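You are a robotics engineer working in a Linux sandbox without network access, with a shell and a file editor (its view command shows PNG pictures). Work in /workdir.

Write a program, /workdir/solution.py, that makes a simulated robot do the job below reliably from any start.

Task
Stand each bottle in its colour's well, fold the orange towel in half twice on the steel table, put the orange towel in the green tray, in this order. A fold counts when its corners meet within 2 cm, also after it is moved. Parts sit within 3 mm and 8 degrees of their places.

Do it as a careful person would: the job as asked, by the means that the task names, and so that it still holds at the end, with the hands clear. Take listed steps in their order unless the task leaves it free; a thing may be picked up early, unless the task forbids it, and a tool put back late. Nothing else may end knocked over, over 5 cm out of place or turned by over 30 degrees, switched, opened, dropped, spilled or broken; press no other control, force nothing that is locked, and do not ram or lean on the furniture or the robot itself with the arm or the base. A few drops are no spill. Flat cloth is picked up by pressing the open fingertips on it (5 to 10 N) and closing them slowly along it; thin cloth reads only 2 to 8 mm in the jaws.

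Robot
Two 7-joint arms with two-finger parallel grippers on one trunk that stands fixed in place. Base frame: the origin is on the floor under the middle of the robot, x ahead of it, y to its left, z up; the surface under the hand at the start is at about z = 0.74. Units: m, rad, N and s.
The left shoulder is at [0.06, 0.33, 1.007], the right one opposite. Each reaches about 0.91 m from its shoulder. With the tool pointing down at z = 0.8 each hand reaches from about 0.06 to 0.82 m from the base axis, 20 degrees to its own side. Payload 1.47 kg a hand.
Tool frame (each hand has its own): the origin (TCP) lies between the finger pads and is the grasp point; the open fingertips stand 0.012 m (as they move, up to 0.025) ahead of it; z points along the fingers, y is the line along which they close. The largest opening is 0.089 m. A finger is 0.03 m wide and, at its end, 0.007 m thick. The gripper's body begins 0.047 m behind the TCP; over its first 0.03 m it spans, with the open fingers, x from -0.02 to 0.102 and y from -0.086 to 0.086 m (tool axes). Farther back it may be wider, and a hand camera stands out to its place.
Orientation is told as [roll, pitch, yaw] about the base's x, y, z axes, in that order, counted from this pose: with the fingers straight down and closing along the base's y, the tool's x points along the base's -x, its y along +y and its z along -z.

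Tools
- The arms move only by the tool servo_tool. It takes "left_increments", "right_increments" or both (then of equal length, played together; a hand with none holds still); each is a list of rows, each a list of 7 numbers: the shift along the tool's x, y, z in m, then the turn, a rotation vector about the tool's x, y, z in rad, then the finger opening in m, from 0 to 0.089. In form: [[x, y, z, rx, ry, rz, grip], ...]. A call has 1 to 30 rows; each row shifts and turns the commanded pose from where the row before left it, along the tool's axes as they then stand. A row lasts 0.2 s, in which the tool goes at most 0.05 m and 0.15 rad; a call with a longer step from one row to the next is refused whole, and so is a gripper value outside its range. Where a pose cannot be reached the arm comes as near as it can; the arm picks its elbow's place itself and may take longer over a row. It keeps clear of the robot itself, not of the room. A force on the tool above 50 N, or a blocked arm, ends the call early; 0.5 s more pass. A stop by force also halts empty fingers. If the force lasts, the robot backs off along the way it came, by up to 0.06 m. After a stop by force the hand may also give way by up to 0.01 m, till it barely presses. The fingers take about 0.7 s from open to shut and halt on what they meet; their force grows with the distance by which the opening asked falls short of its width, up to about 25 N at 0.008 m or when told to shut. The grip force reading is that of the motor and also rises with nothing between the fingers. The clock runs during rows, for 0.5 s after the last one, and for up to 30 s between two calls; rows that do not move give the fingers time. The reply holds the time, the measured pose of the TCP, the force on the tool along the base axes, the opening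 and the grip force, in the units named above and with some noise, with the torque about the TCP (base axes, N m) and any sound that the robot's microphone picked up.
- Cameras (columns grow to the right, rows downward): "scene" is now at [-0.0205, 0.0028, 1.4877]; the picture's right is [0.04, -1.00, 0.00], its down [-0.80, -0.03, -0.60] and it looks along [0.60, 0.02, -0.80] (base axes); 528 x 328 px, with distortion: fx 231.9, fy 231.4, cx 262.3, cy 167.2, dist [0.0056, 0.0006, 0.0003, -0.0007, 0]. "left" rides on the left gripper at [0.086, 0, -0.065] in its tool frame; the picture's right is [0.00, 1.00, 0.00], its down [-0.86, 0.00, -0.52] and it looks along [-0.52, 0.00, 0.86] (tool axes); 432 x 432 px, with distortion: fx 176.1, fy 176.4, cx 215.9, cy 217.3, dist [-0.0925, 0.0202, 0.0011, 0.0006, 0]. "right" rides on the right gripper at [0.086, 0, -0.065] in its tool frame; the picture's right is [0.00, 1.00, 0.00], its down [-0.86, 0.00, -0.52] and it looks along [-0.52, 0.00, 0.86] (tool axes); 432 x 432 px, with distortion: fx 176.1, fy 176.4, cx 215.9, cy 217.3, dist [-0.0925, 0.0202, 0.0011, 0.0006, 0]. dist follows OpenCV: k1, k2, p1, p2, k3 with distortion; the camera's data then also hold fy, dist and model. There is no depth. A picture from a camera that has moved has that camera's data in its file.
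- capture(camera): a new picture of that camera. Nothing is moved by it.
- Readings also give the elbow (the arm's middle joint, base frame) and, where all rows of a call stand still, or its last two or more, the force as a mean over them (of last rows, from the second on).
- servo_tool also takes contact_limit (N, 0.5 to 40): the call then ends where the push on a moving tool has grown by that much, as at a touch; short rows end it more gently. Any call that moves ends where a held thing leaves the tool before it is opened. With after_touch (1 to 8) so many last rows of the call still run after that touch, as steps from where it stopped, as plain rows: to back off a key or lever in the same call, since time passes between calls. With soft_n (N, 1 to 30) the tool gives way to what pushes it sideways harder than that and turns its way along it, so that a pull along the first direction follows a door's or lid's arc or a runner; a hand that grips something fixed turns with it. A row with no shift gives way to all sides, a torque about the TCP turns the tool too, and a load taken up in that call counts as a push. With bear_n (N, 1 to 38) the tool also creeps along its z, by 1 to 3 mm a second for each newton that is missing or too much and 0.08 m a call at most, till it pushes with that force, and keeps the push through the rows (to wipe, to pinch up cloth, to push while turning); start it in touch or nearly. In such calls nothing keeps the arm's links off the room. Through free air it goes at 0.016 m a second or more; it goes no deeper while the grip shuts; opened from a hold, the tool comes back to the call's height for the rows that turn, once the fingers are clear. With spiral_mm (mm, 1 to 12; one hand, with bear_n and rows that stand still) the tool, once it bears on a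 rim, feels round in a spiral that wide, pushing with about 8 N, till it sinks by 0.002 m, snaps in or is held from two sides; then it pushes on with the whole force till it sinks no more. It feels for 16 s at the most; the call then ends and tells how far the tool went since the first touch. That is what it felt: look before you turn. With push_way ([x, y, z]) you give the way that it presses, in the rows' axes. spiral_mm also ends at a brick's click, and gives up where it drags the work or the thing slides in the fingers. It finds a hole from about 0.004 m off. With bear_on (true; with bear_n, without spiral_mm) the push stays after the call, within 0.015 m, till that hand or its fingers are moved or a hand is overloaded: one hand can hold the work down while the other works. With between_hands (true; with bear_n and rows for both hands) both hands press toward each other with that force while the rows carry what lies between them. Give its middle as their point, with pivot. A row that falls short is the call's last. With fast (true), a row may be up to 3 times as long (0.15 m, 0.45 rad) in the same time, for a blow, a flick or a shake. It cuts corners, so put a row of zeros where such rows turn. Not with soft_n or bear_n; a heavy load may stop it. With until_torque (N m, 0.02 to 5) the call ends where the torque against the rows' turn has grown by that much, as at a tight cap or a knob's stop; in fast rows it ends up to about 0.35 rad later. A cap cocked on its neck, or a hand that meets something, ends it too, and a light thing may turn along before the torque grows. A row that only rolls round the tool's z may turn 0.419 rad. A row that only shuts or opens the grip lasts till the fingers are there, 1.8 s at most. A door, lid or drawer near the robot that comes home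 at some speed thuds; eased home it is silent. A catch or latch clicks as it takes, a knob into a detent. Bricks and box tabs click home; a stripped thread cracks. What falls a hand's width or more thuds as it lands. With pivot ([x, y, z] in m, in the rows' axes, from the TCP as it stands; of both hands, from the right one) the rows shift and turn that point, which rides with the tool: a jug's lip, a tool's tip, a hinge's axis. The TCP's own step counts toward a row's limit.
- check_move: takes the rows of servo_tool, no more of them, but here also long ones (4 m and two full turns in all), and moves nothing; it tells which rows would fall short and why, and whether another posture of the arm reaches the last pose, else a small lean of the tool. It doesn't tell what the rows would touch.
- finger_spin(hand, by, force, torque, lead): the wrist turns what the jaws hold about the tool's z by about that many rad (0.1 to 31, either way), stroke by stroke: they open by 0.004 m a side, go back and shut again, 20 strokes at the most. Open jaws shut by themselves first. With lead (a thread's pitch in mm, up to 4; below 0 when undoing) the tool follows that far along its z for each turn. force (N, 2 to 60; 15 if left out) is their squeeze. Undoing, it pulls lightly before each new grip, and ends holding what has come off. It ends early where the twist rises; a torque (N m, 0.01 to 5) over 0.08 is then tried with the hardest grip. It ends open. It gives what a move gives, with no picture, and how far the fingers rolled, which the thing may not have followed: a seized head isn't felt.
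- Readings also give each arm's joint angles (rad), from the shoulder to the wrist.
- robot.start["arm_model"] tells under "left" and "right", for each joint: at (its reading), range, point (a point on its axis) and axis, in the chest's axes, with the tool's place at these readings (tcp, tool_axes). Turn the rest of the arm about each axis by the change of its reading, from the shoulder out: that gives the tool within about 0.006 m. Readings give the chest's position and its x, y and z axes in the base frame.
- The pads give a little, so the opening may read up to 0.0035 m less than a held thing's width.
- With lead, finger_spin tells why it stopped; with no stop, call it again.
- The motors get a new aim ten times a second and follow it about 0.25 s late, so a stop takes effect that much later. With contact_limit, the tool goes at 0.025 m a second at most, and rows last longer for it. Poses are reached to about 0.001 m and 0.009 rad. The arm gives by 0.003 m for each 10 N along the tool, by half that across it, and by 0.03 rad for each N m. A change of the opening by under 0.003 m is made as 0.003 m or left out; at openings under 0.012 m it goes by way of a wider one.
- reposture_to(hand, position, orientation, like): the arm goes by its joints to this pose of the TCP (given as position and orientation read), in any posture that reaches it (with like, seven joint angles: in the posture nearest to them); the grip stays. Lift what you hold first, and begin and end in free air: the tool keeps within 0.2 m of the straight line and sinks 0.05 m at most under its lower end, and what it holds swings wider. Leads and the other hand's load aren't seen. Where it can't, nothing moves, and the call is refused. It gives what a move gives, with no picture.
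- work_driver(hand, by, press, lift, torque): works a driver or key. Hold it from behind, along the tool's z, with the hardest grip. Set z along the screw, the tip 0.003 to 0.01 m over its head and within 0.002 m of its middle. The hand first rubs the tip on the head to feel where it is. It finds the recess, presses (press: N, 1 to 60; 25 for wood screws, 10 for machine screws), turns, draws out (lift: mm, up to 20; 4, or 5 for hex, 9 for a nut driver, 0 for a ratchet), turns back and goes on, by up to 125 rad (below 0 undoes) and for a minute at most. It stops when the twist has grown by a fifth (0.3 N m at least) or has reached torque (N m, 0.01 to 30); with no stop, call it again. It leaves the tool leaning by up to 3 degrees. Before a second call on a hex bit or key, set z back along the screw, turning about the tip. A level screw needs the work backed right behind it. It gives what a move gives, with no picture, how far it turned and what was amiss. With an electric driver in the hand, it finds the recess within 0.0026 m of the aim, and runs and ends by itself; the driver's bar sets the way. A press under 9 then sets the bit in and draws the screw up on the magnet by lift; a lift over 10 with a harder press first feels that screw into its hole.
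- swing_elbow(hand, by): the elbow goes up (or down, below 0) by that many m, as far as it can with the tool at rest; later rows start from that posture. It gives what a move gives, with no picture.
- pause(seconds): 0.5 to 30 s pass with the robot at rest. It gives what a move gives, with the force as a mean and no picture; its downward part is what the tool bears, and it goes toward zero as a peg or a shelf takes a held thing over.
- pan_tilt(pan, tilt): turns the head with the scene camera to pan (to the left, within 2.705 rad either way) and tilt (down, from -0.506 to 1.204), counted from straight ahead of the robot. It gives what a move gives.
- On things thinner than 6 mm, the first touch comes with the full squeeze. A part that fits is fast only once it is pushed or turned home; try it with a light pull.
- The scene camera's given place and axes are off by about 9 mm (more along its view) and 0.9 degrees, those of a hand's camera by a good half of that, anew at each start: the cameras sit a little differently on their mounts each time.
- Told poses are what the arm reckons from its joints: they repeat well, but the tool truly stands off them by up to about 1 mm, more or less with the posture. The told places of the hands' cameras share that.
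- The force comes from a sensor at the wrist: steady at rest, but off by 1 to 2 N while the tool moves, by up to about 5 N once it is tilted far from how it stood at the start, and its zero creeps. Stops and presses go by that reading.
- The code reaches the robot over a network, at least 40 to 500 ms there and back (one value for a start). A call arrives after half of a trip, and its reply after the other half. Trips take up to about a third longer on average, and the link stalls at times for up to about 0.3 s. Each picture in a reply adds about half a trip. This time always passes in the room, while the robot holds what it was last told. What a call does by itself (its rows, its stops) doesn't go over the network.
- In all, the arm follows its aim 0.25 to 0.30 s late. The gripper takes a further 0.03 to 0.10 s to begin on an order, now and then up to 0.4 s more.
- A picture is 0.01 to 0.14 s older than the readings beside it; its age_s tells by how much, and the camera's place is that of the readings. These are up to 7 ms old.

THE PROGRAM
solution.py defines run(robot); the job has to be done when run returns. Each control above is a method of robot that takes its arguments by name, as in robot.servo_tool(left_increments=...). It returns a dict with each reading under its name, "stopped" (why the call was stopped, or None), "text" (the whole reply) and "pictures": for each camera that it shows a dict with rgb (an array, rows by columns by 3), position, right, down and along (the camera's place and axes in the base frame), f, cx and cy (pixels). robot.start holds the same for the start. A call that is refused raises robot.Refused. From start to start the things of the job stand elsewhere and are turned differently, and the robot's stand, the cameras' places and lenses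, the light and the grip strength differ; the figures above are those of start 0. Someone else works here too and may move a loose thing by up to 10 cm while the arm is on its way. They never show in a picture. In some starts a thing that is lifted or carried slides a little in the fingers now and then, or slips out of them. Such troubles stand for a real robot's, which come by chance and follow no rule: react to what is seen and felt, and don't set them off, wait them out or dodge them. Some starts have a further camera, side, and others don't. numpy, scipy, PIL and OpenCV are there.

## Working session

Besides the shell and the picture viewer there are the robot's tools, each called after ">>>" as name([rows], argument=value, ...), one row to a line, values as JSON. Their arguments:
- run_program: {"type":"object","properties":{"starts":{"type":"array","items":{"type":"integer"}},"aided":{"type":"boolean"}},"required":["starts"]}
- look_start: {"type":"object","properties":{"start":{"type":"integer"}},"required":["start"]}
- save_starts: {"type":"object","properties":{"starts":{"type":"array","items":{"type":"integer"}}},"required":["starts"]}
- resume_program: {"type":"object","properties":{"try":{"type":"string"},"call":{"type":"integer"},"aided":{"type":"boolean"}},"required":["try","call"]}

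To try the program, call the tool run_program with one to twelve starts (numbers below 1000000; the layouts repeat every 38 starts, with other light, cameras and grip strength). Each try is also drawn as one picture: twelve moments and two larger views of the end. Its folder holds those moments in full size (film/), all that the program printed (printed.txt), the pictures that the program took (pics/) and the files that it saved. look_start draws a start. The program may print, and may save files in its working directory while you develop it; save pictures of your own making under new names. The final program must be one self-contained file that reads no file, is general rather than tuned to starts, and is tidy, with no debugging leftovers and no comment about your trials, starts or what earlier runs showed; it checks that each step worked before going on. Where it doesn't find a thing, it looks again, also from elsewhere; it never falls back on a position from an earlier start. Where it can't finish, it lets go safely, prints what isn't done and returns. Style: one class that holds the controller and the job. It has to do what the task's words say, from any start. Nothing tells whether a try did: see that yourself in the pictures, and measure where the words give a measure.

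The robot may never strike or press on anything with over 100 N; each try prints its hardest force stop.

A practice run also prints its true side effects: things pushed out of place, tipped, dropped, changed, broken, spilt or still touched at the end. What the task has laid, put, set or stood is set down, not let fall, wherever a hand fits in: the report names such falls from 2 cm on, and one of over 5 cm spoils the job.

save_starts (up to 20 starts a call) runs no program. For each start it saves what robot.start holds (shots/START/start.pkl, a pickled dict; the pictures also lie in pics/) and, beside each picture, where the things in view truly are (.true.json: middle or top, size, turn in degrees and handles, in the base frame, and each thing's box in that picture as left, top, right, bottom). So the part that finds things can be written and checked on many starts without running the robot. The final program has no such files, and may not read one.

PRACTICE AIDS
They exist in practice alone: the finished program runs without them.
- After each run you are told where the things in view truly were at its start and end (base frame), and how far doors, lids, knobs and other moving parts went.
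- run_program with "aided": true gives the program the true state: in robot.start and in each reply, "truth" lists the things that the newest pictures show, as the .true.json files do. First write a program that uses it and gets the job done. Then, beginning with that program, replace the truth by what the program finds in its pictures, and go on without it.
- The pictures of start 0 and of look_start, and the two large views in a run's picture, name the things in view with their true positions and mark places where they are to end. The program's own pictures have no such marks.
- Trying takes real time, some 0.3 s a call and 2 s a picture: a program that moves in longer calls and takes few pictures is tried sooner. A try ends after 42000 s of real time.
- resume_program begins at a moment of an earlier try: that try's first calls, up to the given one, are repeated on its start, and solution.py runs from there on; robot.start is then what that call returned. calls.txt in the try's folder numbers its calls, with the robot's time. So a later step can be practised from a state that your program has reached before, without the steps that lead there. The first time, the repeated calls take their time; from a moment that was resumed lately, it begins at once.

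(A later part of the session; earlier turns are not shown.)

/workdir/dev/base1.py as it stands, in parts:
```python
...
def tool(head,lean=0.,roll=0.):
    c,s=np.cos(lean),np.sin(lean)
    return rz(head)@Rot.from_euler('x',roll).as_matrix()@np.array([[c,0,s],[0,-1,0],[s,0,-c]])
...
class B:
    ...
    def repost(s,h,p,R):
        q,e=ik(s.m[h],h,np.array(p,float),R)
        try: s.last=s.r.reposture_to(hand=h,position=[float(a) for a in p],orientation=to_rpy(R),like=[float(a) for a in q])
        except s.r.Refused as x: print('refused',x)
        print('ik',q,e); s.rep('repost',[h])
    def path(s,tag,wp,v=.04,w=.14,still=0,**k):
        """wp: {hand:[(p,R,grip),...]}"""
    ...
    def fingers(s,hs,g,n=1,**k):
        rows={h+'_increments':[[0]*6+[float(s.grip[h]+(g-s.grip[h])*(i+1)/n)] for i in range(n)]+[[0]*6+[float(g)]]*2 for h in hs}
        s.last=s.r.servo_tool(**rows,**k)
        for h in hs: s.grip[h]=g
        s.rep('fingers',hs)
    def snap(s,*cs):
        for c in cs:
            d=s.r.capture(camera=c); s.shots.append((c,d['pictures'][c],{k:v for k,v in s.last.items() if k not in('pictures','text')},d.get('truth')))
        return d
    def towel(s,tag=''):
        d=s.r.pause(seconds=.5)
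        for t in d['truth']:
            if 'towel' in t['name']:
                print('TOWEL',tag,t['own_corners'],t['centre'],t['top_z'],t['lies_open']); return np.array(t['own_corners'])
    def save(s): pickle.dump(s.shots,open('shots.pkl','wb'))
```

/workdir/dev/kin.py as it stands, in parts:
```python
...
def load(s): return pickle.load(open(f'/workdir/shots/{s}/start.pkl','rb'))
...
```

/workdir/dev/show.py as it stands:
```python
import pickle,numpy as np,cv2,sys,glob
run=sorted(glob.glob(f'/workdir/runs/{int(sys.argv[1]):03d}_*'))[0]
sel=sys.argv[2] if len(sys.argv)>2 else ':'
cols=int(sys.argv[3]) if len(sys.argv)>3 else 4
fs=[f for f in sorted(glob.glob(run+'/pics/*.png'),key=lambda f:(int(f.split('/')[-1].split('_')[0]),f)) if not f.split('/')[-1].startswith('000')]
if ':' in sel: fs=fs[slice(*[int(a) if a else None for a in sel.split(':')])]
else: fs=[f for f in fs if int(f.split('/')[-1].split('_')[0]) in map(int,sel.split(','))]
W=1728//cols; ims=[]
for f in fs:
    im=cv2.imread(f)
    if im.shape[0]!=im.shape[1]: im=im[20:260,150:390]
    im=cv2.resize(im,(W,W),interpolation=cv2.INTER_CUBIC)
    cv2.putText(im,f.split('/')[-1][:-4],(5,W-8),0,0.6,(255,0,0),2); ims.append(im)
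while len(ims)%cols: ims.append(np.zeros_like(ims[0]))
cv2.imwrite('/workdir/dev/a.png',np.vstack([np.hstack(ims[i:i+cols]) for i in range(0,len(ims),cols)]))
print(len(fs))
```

>>> run_program(starts=[11], aided=true)

```text
start 11: the program ran to its end; ended at 49 s after 37 calls; force stops 0; side effects: none; picture: runs/005_start11/film.png
truly, at the start (base frame, m): red care bottle middle [0.442, 0.437, 0.784], turned -129.0 degrees; yellow care bottle middle [0.517, 0.447, 0.779], turned 122.0 degrees; blue care bottle middle [0.616, 0.337, 0.774], turned -111.0 degrees; green care bottle middle [0.446, 0.247, 0.787], turned -90.0 degrees; white care bottle middle [0.573, 0.257, 0.777], turned -160.0 degrees; purple care bottle middle [0.389, 0.515, 0.782], turned -37.0 degrees; pink care bottle middle [0.363, 0.271, 0.772], turned -150.0 degrees; orange towel middle [0.506, 0.002, 0.741], its own corners [[0.359, -0.213, 0.741], [0.639, -0.214, 0.741], [0.646, 0.208, 0.741], [0.366, 0.209, 0.741]], 100% lying open; steel table top [0.69, 0.0, 0.74], turned -90.0 degrees; tray top [0.577, -0.389, 0.744], turned -111.0 degrees; green tray middle [0.577, -0.389, 0.755], turned -111.0 degrees
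truly, at the end (base frame, m): red care bottle middle [0.442, 0.437, 0.784], turned -129.0 degrees; yellow care bottle middle [0.517, 0.447, 0.779], turned 122.0 degrees; blue care bottle middle [0.616, 0.337, 0.774], turned -111.0 degrees; green care bottle middle [0.446, 0.247, 0.787], turned -90.0 degrees; white care bottle middle [0.573, 0.257, 0.777], turned -160.0 degrees; purple care bottle middle [0.389, 0.515, 0.782], turned -37.0 degrees; pink care bottle middle [0.363, 0.271, 0.772], turned -150.0 degrees; orange towel middle [0.51, -0.115, 0.752], its own corners [[0.4, -0.048, 0.741], [0.556, -0.059, 0.741], [0.581, -0.043, 0.741], [0.441, -0.001, 0.741]], 37% lying open; steel table top [0.69, 0.0, 0.74], turned -90.0 degrees; tray top [0.577, -0.389, 0.744], turned -111.0 degrees; green tray middle [0.577, -0.389, 0.755], turned -111.0 degrees; leaflet middle [0.845, 0.005, 0.873], turned -98.0 degrees
ion: [0.5026, 0.268, 0.901]
left_orientation: [0.0, -0.6, -1.575]
left_ft_force: [0.0, 0.5, 0.1]
left_mean force: [0.12, 0.4, 0.04]
left_moment: [-0.04, -0.01, 0.0]
left_width: 0.0889
left_gripper_force: 0.0
left_joint angles: [-0.014, 0.07, -0.108, 2.225, 0.709, 1.058, 1.021]
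left_elbow: [0.1321, 0.3371, 1.2959]
right_position: [0.504, -0.0021, 0.7662]
right_orientation: [-0.002, 0.005, -3.141]
right_ft_force: [0.1, -1.5, 8.2]
right_mean force: [0.25, -1.08, 7.26]
right_moment: [-0.06, 0.06, 0.01]
right_width: 0.0055
right_gripper_force: 3.3
right_joint angles: [0.494, 0.557, 0.152, 1.906, -0.129, 0.682, 0.723]
right_elbow: [0.2311, -0.2289, 1.2277]
right joints allow a turn about the tool's z of: [2.967, -4.363]
chest position: [-0.0001, -0.0001, 1.0069]
chest axes: [[1.0, 0.0, 0.0001], [0.0, 1.0, 0.0], [-0.0001, 0.0, 1.0]]
head pan, tilt: [0.01, 0.911]
TOWEL  [[0.361, -0.186, 0.741], [0.637, -0.191, 0.741], [0.646, 0.194, 0.741], [0.366, 0.192, 0.741]] [0.507, 0.006, 0.742] 0.77 0.93
move       28.4 right [0.5008, -0.003, 0.7958] F [0.4, 0.0, -0.3] w 0.002 27.9 q [0.487, 0.494, 0.164, 1.906, -0.113, 0.754, 0.714] None
TOWEL  [[0.358, -0.178, 0.741], [0.637, -0.181, 0.741], [0.646, 0.192, 0.741], [0.366, 0.193, 0.741]] [0.505, 0.009, 0.746] 0.787 0.92
move       31.5 right [0.5031, -0.0023, 0.8799] F [-0.2, 0.0, -0.6] w 0.002 27.5 q [0.475, 0.363, 0.182, 1.833, -0.079, 0.955, 0.688] None
TOWEL  [[0.363, -0.105, 0.741], [0.644, -0.088, 0.741], [0.652, 0.121, 0.741], [0.373, 0.131, 0.741]] [0.506, 0.006, 0.775] 0.87 0.56
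move       35.4 right [0.5019, -0.0023, 1.0194] F [0.2, 0.4, -0.9] w 0.002 28.3 q [0.471, 0.257, 0.194, 1.574, -0.051, 1.319, 0.67] None
TOWEL  [[0.441, 0.029, 0.784], [0.562, -0.025, 0.786], [0.576, -0.016, 0.766], [0.435, 0.038, 0.768]] [0.499, -0.003, 0.888] 1.01 0.13
move       41.7 right [0.5022, -0.2018, 0.7752] F [0.2, -0.3, 1.8] w 0.0024 27.9 q [0.225, 0.298, 0.054, 2.288, -0.021, 0.548, 0.298] None
TOWEL  [[0.4, -0.048, 0.741], [0.556, -0.059, 0.741], [0.58, -0.043, 0.741], [0.441, -0.001, 0.741]] [0.51, -0.116, 0.752] 0.782 0.36
fingers    45.6 right [0.5017, -0.2015, 0.7748] F [-0.1, -0.1, -0.2] w 0.0405 0.2 q [0.225, 0.3, 0.054, 2.288, -0.019, 0.55, 0.298] None
move       47.2 right [0.5021, -0.2025, 0.9491] F [0.0, 0.2, -0.1] w 0.0405 0.0 q [0.216, -0.014, 0.065, 2.108, 0.0, 1.045, 0.278] None
TOWEL  [[0.4, -0.048, 0.741], [0.556, -0.059, 0.741], [0.581, -0.043, 0.741], [0.441, -0.001, 0.741]] [0.51, -0.115, 0.752] 0.782 0.37
```

```bash
cd /workdir; r=$(ls -d runs/* | tail -1); cut -c1-260 $r/printed.txt; python3 dev/show.py $(basename $r | cut -d_ -f1) : 5
```

```text
TOWEL  [[0.359, -0.213, 0.741], [0.639, -0.214, 0.741], [0.646, 0.208, 0.741], [0.366, 0.209, 0.741]] [0.506, 0.002, 0.741] 0.742 1.0
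ik [ 0.2021 -0.2596 -0.      2.2157 -0.      1.1856  0.202 ] 6.832301909763317e-06
repost     5.0 right [0.45, -0.25, 1.0002] F [0.1, 0.3, -0.2] w 0.0889 0.1 q [0.223, -0.258, -0.021, 2.213, -0.003, 1.187, 0.206] None
ik [ 0.0766 -0.2832 -0.      2.2375 -0.0001  1.1874  0.0766] 9.089089692103885e-06
repost     8.8 left [0.4499, 0.2997, 0.9995] F [-0.1, 0.0, 0.1] w 0.0889 0.1 q [0.099, -0.283, -0.019, 2.238, -0.007, 1.189, 0.086] None
move       11.8 left [0.5025, 0.2679, 0.9002] F [-0.2, 0.1, 0.3] w 0.0889 0.1 q [-0.014, 0.072, -0.108, 2.225, 0.71, 1.056, 1.023] None
move       14.3 right [0.5034, -0.0027, 0.7992] F [0.6, 0.0, 0.5] w 0.0601 0.0 q [0.485, 0.494, 0.164, 1.895, -0.113, 0.764, 0.716] None
touch      16.8 right [0.5027, -0.0021, 0.7628] F [0.5, 0.1, 1.2] w 0.0601 0.1 q [0.494, 0.564, 0.152, 1.904, -0.129, 0.682, 0.726] stopped in row 2 (right hand): the force on the tool changed by as much as was asked; the commanded pose now lies on the row's l
clock: 16.8
left_position: [0.5027, 0.2681, 0.9009]
left_orientation: [0.0, -0.6, -1.575]
left_ft_force: [0.1, 0.5, -0.3]
left_moment: [-0.08, 0.01, -0.01]
left_width: 0.0889
left_gripper_force: 0.1
left_joint angles: [-0.014, 0.07, -0.108, 2.225, 0.709, 1.058, 1.021]
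left_elbow: [0.1321, 0.3371, 1.2959]
right_position: [0.5027, -0.0021, 0.7628]
right_orientation: [0.0, 0.0, 3.14]
right_ft_force: [0.5, 0.1, 1.2]
right_moment: [0.04, 0.04, -0.01]
right_width: 0.0601
right_gripper_force: 0.1
right_joint angles: [0.494, 0.564, 0.152, 1.904, -0.129, 0.682, 0.726]
right_elbow: [0.2331, -0.2279, 1.2269]
right joints allow a turn about the tool's z of: [2.967, -4.363]
chest position: [0.0, -0.0001, 1.0069]
chest axes: [[1.0, 0.0, 0.0], [0.0, 1.0, 0.0], [0.0, 0.0, 1.0]]
head pan, tilt: [0.01, 0.911]
stopped in row 2 (right hand): the force on the tool changed by as much as was asked; the commanded pose now lies on the row's line, as far along as the tool got
fingers    25.8 right [0.504, -0.0021, 0.7662] F [0.1, -1.5, 8.2] w 0.0055 3.3 q [0.494, 0.557, 0.152, 1.906, -0.129, 0.682, 0.723] None
clock: 25.8
left_position: [0.5026, 0.268, 0.901]
left_orientation: [0.0, -0.6, -1.575]
left_ft_force: [0.0, 0.5, 0.1]
left_mean force: [0.12, 0.4, 0.04]
left_moment: [-0.04, -0.01, 0.0]
left_width: 0.0889
left_gripper_force: 0.0
left_joint angles: [-0.014, 0.07, -0.108, 2.225, 0.709, 1.058, 1.021]
left_elbow: [0.1321, 0.3371, 1.2959]
right_position: [0.504, -0.0021, 0.7662]
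right_orientation: [-0.002, 0.005, -3.141]
right_ft_force: [0.1, -1.5, 8.2]
right_mean force: [0.25, -1.08, 7.26]
right_moment: [-0.06, 0.06, 0.01]
right_width: 0.0055
right_gripper_force: 3.3
right_joint angles: [0.494, 0.557, 0.152, 1.906, -0.129, 0.682, 0.723]
right_elbow: [0.2311, -0.2289, 1.2277]
right joints allow a turn about the tool's z of: [2.967, -4.363]
chest position: [-0.0001, -0.0001, 1.0069]
chest axes: [[1.0, 0.0, 0.0001], [0.0, 1.0, 0.0], [-0.0001, 0.0, 1.0]]
head pan, tilt: [0.01, 0.911]
TOWEL  [[0.361, -0.186, 0.741], [0.637, -0.191, 0.741], [0.646, 0.194, 0.741], [0.366, 0.192, 0.741]] [0.507, 0.006, 0.742] 0.77 0.93
move       28.4 right [0.5008, -0.003, 0.7958] F [0.4, 0.0, -0.3] w 0.002 27.9 q [0.487, 0.494, 0.164, 1.906, -0.113, 0.754, 0.714] None
TOWEL  [[0.358, -0.178, 0.741], [0.637, -0.181, 0.741], [0.646, 0.192, 0.741], [0.366, 0.193, 0.741]] [0.505, 0.009, 0.746] 0.787 0.92
move       31.5 right [0.5031, -0.0023, 0.8799] F [-0.2, 0.0, -0.6] w 0.002 27.5 q [0.475, 0.363, 0.182, 1.833, -0.079, 0.955, 0.688] None
TOWEL  [[0.363, -0.105, 0.741], [0.644, -0.088, 0.741], [0.652, 0.121, 0.741], [0.373, 0.131, 0.741]] [0.506, 0.006, 0.775] 0.87 0.56
move       35.4 right [0.5019, -0.0023, 1.0194] F [0.2, 0.4, -0.9] w 0.002 28.3 q [0.471, 0.257, 0.194, 1.574, -0.051, 1.319, 0.67] None
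TOWEL  [[0.441, 0.029, 0.784], [0.562, -0.025, 0.786], [0.576, -0.016, 0.766], [0.435, 0.038, 0.768]] [0.499, -0.003, 0.888] 1.01 0.13
move       41.7 right [0.5022, -0.2018, 0.7752] F [0.2, -0.3, 1.8] w 0.0024 27.9 q [0.225, 0.298, 0.054, 2.288, -0.021, 0.548, 0.298] None
TOWEL  [[0.4, -0.048, 0.741], [0.556, -0.059, 0.741], [0.58, -0.043, 0.741], [0.441, -0.001, 0.741]] [0.51, -0.116, 0.752] 0.782 0.36
fingers    45.6 right [0.5017, -0.2015, 0.7748] F [-0.1, -0.1, -0.2] w 0.0405 0.2 q [0.225, 0.3, 0.054, 2.288, -0.019, 0.55, 0.298] None
move       47.2 right [0.5021, -0.2025, 0.9491] F [0.0, 0.2, -0.1] w 0.0405 0.0 q [0.216, -0.014, 0.065, 2.108, 0.0, 1.045, 0.278] None
TOWEL  [[0.4, -0.048, 0.741], [0.556, -0.059, 0.741], [0.581, -0.043, 0.741], [0.441, -0.001, 0.741]] [0.51, -0.115, 0.752] 0.782 0.37
18
```

View /workdir/dev/a.png

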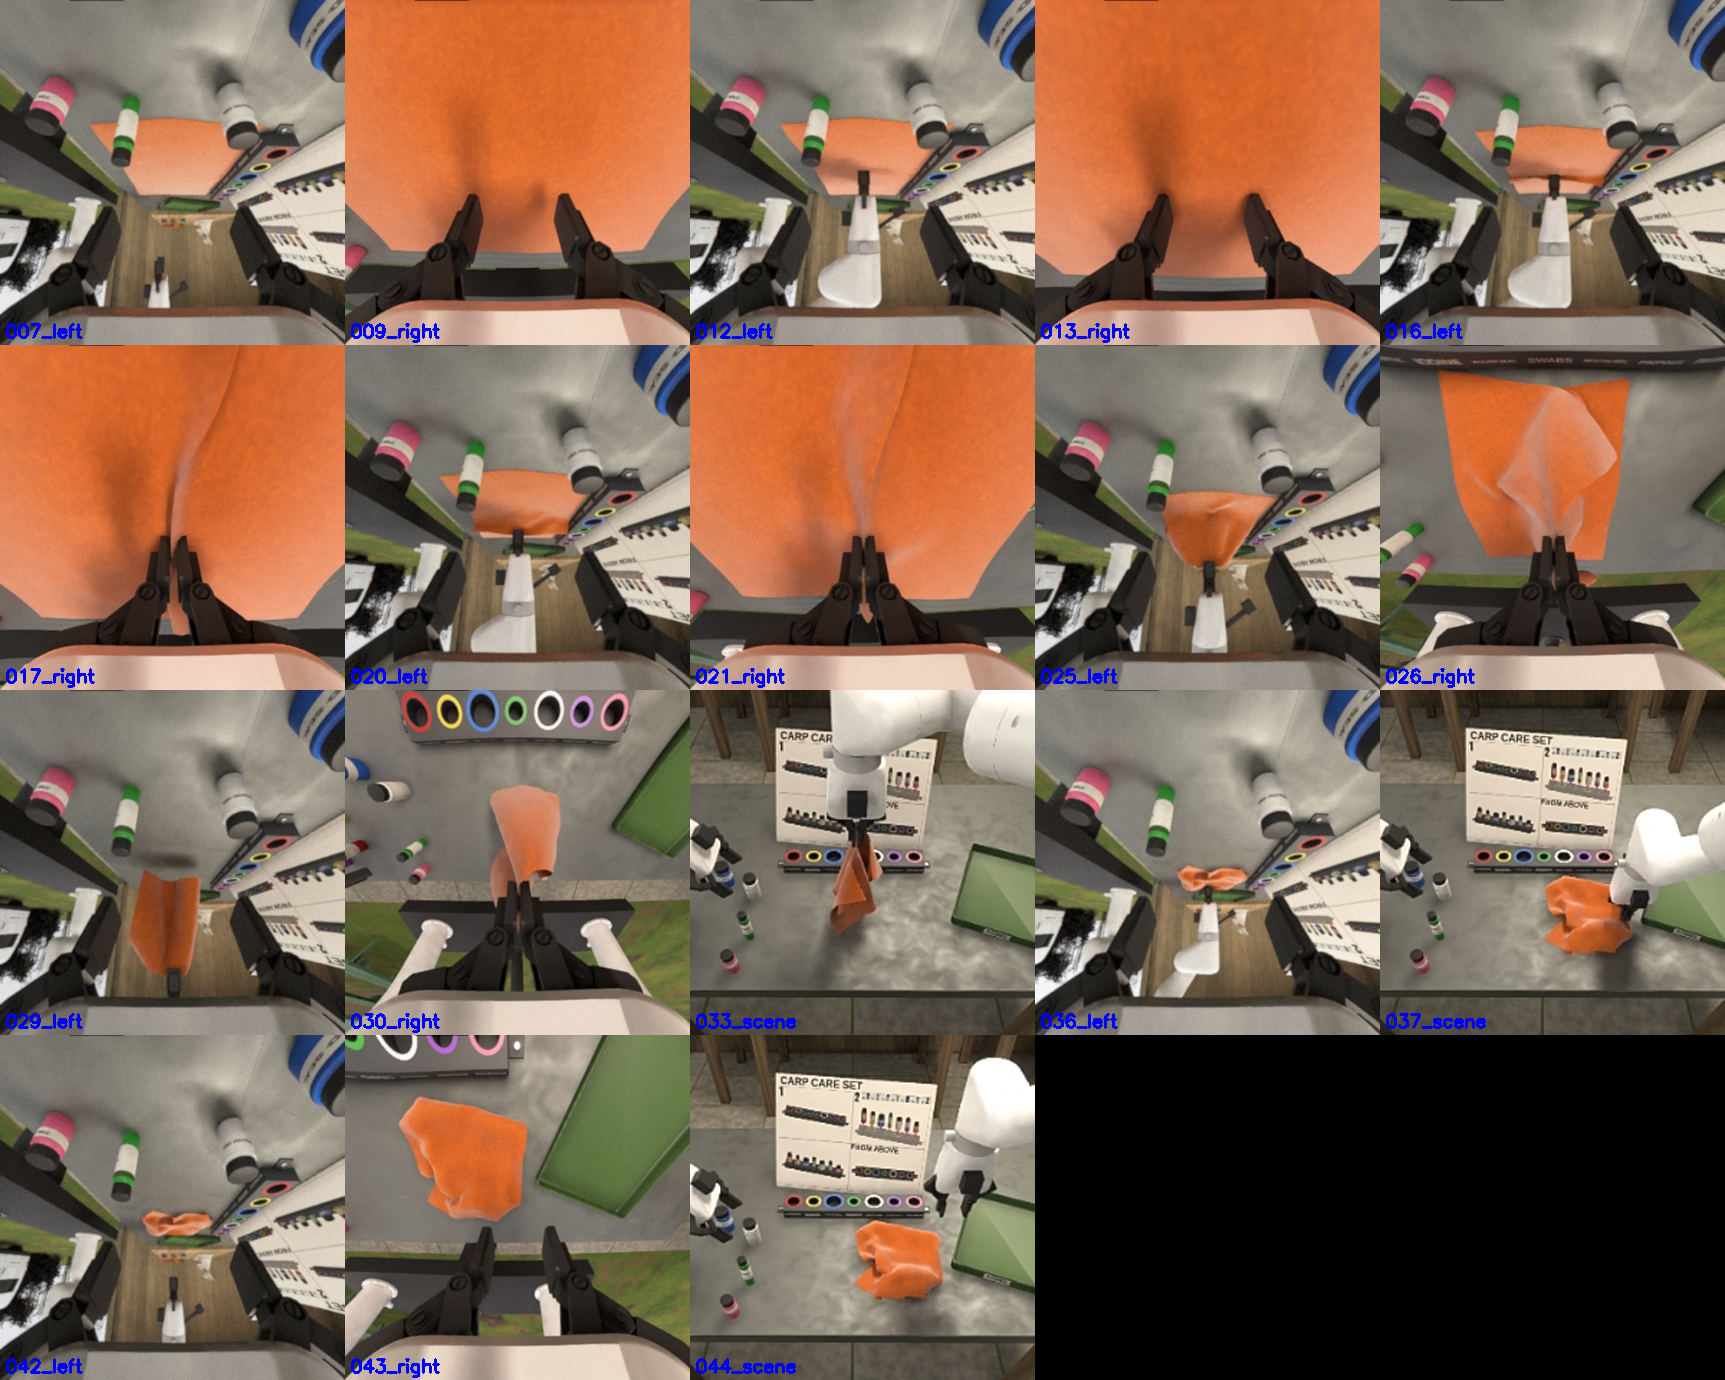

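```bash
cd /workdir; pip list 2>/dev/null | head -40; python3 dev/show.py 5 17,26,30,43 2
```

```text
4
```

View /workdir/dev/a.png

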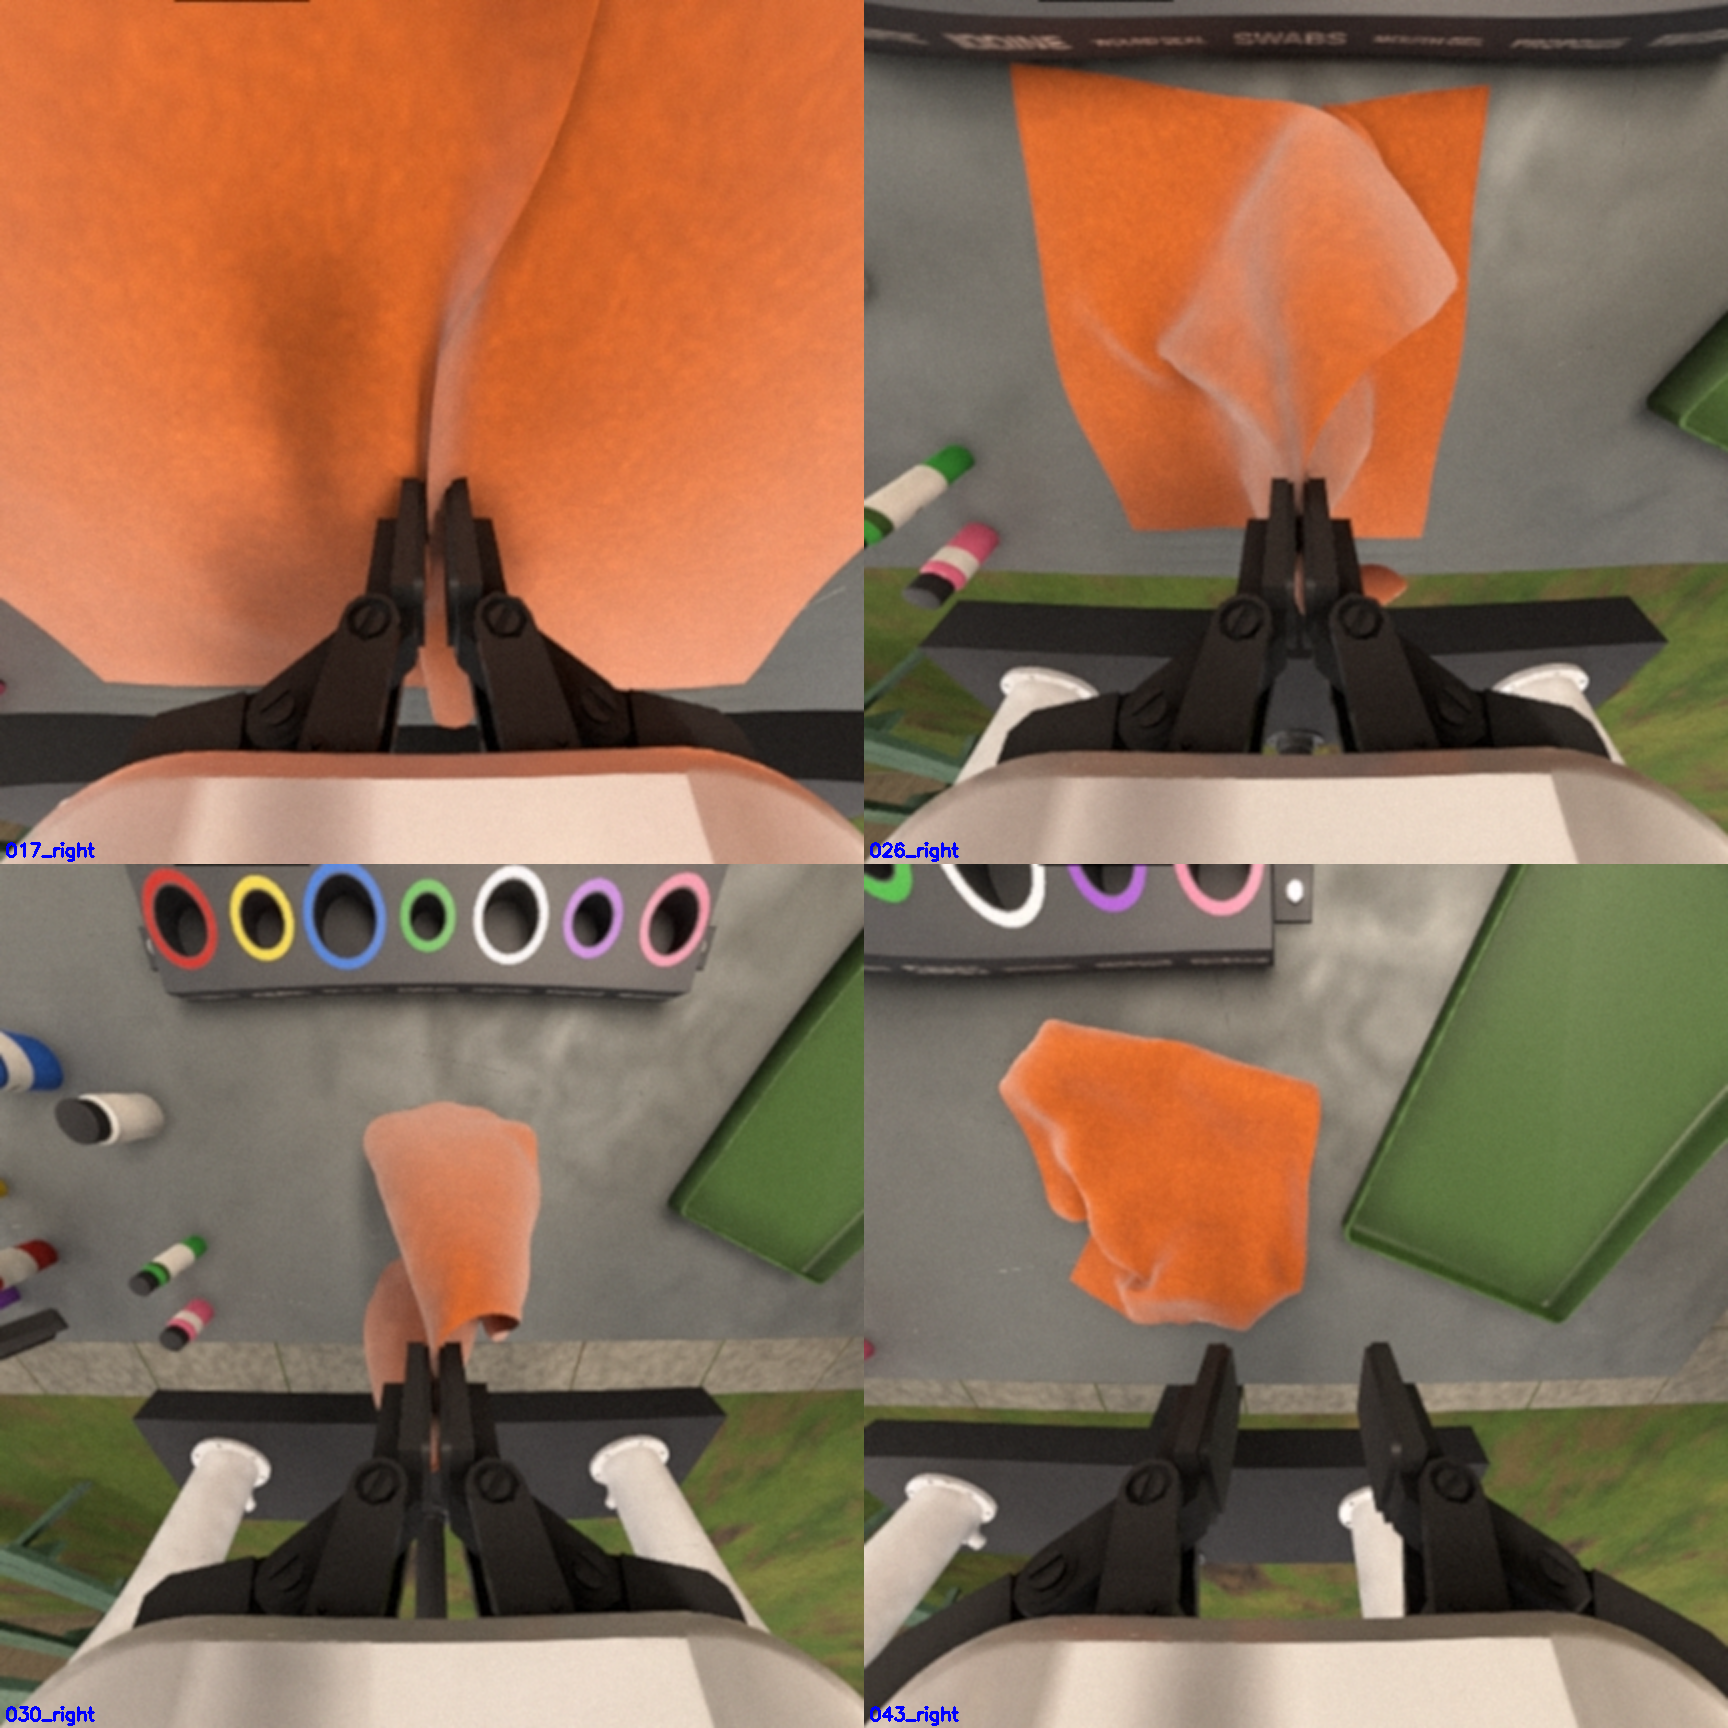

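```bash
cd /workdir && cat > dev/truth.py <<'E'
import json,numpy as np
def things(s):
    th={}
    for c in ['scene','left','right']:
        for t in json.load(open(f'/workdir/shots/{s}/pics/000_{c}.true.json'))['things']: th[t['name']]=t
    return th
E
python3 - <<'E'
import sys; sys.path.insert(0,'dev')
from truth import *
for s in range(38):
    th=things(s)
    B=np.array([t['centre'][:2] for n,t in th.items() if 'bottle' in n])
    tw=th['orange towel']; C=np.array(tw['own_corners'])[:,:2]
    L=C[C[:,1]>C[:,1].mean()]; L=L[np.argsort(L[:,0])]
    d=[np.linalg.norm(B-(L[0]+(L[1]-L[0])*t),axis=1).min() for t in (0,.5,1)]
    e=[np.linalg.norm(C[i]-C[(i+1)%4]) for i in range(4)]
    if tw['top_z']<.745: print(s,np.round(d,3),np.round(e,3),tw['centre'][:2],np.degrees(np.arctan2(*(L[1]-L[0])[::-1])).round(1))
E
```

```text
0 [0.07  0.108 0.073] [0.281 0.422 0.28  0.422] [0.467, 0.053] -0.6
3 [0.072 0.107 0.172] [0.281 0.42  0.28  0.423] [0.508, -0.056] 0.6
4 [0.04  0.031 0.084] [0.28  0.422 0.28  0.422] [0.552, 0.018] 0.6
6 [0.102 0.059 0.05 ] [0.28  0.422 0.28  0.422] [0.574, -0.036] 1.8
7 [0.087 0.077 0.068] [0.28  0.423 0.281 0.423] [0.501, -0.027] 3.7
9 [0.05  0.062 0.097] [0.28  0.423 0.28  0.423] [0.538, -0.044] -0.4
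10 [0.073 0.076 0.051] [0.28  0.422 0.28  0.423] [0.472, 0.045] 0.6
11 [0.062 0.071 0.088] [0.28  0.422 0.28  0.422] [0.506, 0.002] -0.2
13 [0.118 0.075 0.085] [0.28  0.422 0.28  0.423] [0.481, -0.107] 1.0
16 [0.164 0.064 0.133] [0.28  0.423 0.279 0.423] [0.598, -0.057] -2.3
17 [0.043 0.07  0.073] [0.28  0.422 0.28  0.422] [0.55, -0.049] 0.2
19 [0.134 0.088 0.049] [0.28  0.423 0.28  0.423] [0.475, -0.105] -2.2
20 [0.16  0.042 0.091] [0.28  0.423 0.28  0.423] [0.488, -0.033] -7.2
21 [0.06  0.051 0.103] [0.28  0.422 0.28  0.422] [0.461, 0.063] -0.6
22 [0.081 0.042 0.108] [0.28  0.422 0.279 0.422] [0.474, -0.033] 2.7
23 [0.111 0.134 0.068] [0.28  0.422 0.28  0.423] [0.502, -0.09] -2.7
26 [0.069 0.079 0.103] [0.28  0.423 0.28  0.423] [0.532, 0.063] -0.4
28 [0.018 0.066 0.166] [0.281 0.422 0.28  0.421] [0.549, -0.029] 3.7
29 [0.097 0.097 0.058] [0.28  0.42  0.28  0.423] [0.608, 0.049] 0.8
33 [0.056 0.085 0.123] [0.28  0.422 0.279 0.422] [0.522, -0.073] 0.0
34 [0.048 0.083 0.102] [0.28  0.423 0.28  0.423] [0.538, -0.044] -0.4
36 [0.124 0.131 0.134] [0.28  0.422 0.28  0.423] [0.521, -0.06] 0.0
37 [0.105 0.094 0.159] [0.28  0.422 0.28  0.423] [0.505, -0.056] -1.4
```

```bash
cd /workdir && cat > dev/cloth1.py <<'E'
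def frame(C):
    c=C.mean(0); idx={}
    for i,p in enumerate(C): idx[('F' if p[0]>c[0] else 'N')+('L' if p[1]>c[1] else 'R')]=i
    K={k:C[i].copy() for k,i in idx.items()}
    u=K['FL']+K['FR']-K['NL']-K['NR']; u[2]=0; u/=np.linalg.norm(u); v=np.cross([0,0,1],u)
    return K,idx,u,v,np.arctan2(u[1],u[0])
def at(p,z): return np.array([p[0],p[1],z])
def tipz(w): return .74+np.interp(w,[0,.02,.04,.06,.089],[.025,.0245,.023,.020,.012])
def pinch(b,T,w,n=6,F=7):
    b.path('above',{h:[(at(p,.86),R,w),(at(p,tipz(w)+.02),R,w)] for h,(p,R) in T.items()})
    b.path('down',{h:[(at(p,tipz(w)+.005),R,w)] for h,(p,R) in T.items()},v=.008)
    b.fingers(list(T),w,n=2,bear_n=F)
    b.fingers(list(T),0,n=n,bear_n=F)
    b.fingers(list(T),0,n=2)
T0=time.time()
def wall(tag): print('WALL',tag,round(time.time()-T0))
E
cat dev/base1.py dev/cloth1.py > solution.py; cat >> solution.py <<'E'
def run(robot):
    b=B(robot)
    C=b.towel(); c=C.mean(0); K,idx,u,v,a=frame(C)
    var=int(np.argmin([np.hypot(c[0]-x,c[1]-y) for x,y in [(.518,-.064),(.501,-.061),(.502,-.094)]])); print('variant',var,c)
    b.repost('right',[.45,-.3,1.0],tool(0))
    b.repost('left',[.45,.25,1.0],tool(0)); wall('repost')
    if var==0:
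        T={'left':((K['NL']+K['FL'])/2-v*.017,tool(a-np.pi/2)),'right':((K['NR']+K['FR'])/2+v*.017,tool(a-np.pi/2))}
        pinch(b,T,.03); wall('pinch'); b.snap('left','right'); b.towel('pinched')
        b.path('lift',{h:[(at(p,.92),R,None)] for h,(p,R) in T.items()},v=.02); b.snap('left','right','scene'); b.towel('hang'); wall('lift')
        b.path('lay',{h:[(at(p+u*.08,.915),R,None),(at(p+u*.05,.885),R,None),(at(p-u*.08,.772),R,None)] for h,(p,R) in T.items()},v=.015); b.snap('left','right'); b.towel('laid'); wall('lay')
        b.fingers(list(T),.03)
        b.path('up',{h:[(at(p-u*.08,.92),R,None)] for h,(p,R) in T.items()})
    else:
        w=.04
        if var==1:
            off=w/2-.008; T={'left':(K['NL']+u*off-v*.015,tool(a-np.pi/2)),'right':(K['NR']+u*off+v*.015,tool(a-np.pi/2))}
            E={'left':K['FL']-u*.02-v*.015,'right':K['FR']-u*.02+v*.015}
        else:
            off=w/2-.008; T={'left':(K['NL']+u*.015-v*off,tool(a)),'right':(K['NR']+u*.015+v*off,tool(a))}
            E={'left':K['FL']-u*.02-v*.025,'right':K['FR']-u*.02+v*.025}
        pinch(b,T,w); wall('pinch'); b.snap('left','right'); b.towel('pinched')
        def arc(ts): return {h:[(at(p+(E[h]-p)*(1-np.cos(t*np.pi))/2,.768+.008*t+.08*np.sin(t*np.pi)),R,None) for t in ts] for h,(p,R) in T.items()}
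        b.path('arc1',arc(np.linspace(0,.5,6)[1:]),v=.02); b.snap('left','right'); b.towel('mid'); wall('mid')
        b.path('arc2',arc(np.linspace(.5,1,6)[1:]),v=.02); b.snap('left','right'); b.towel('end'); wall('end')
        b.fingers(list(T),.03)
        b.path('up',{h:[(at(E[h],.92),R,None)] for h,(p,R) in T.items()})
    b.snap('left','right','scene'); b.towel('free'); wall('free')
    b.save()
E
```

```text
(no output)
```

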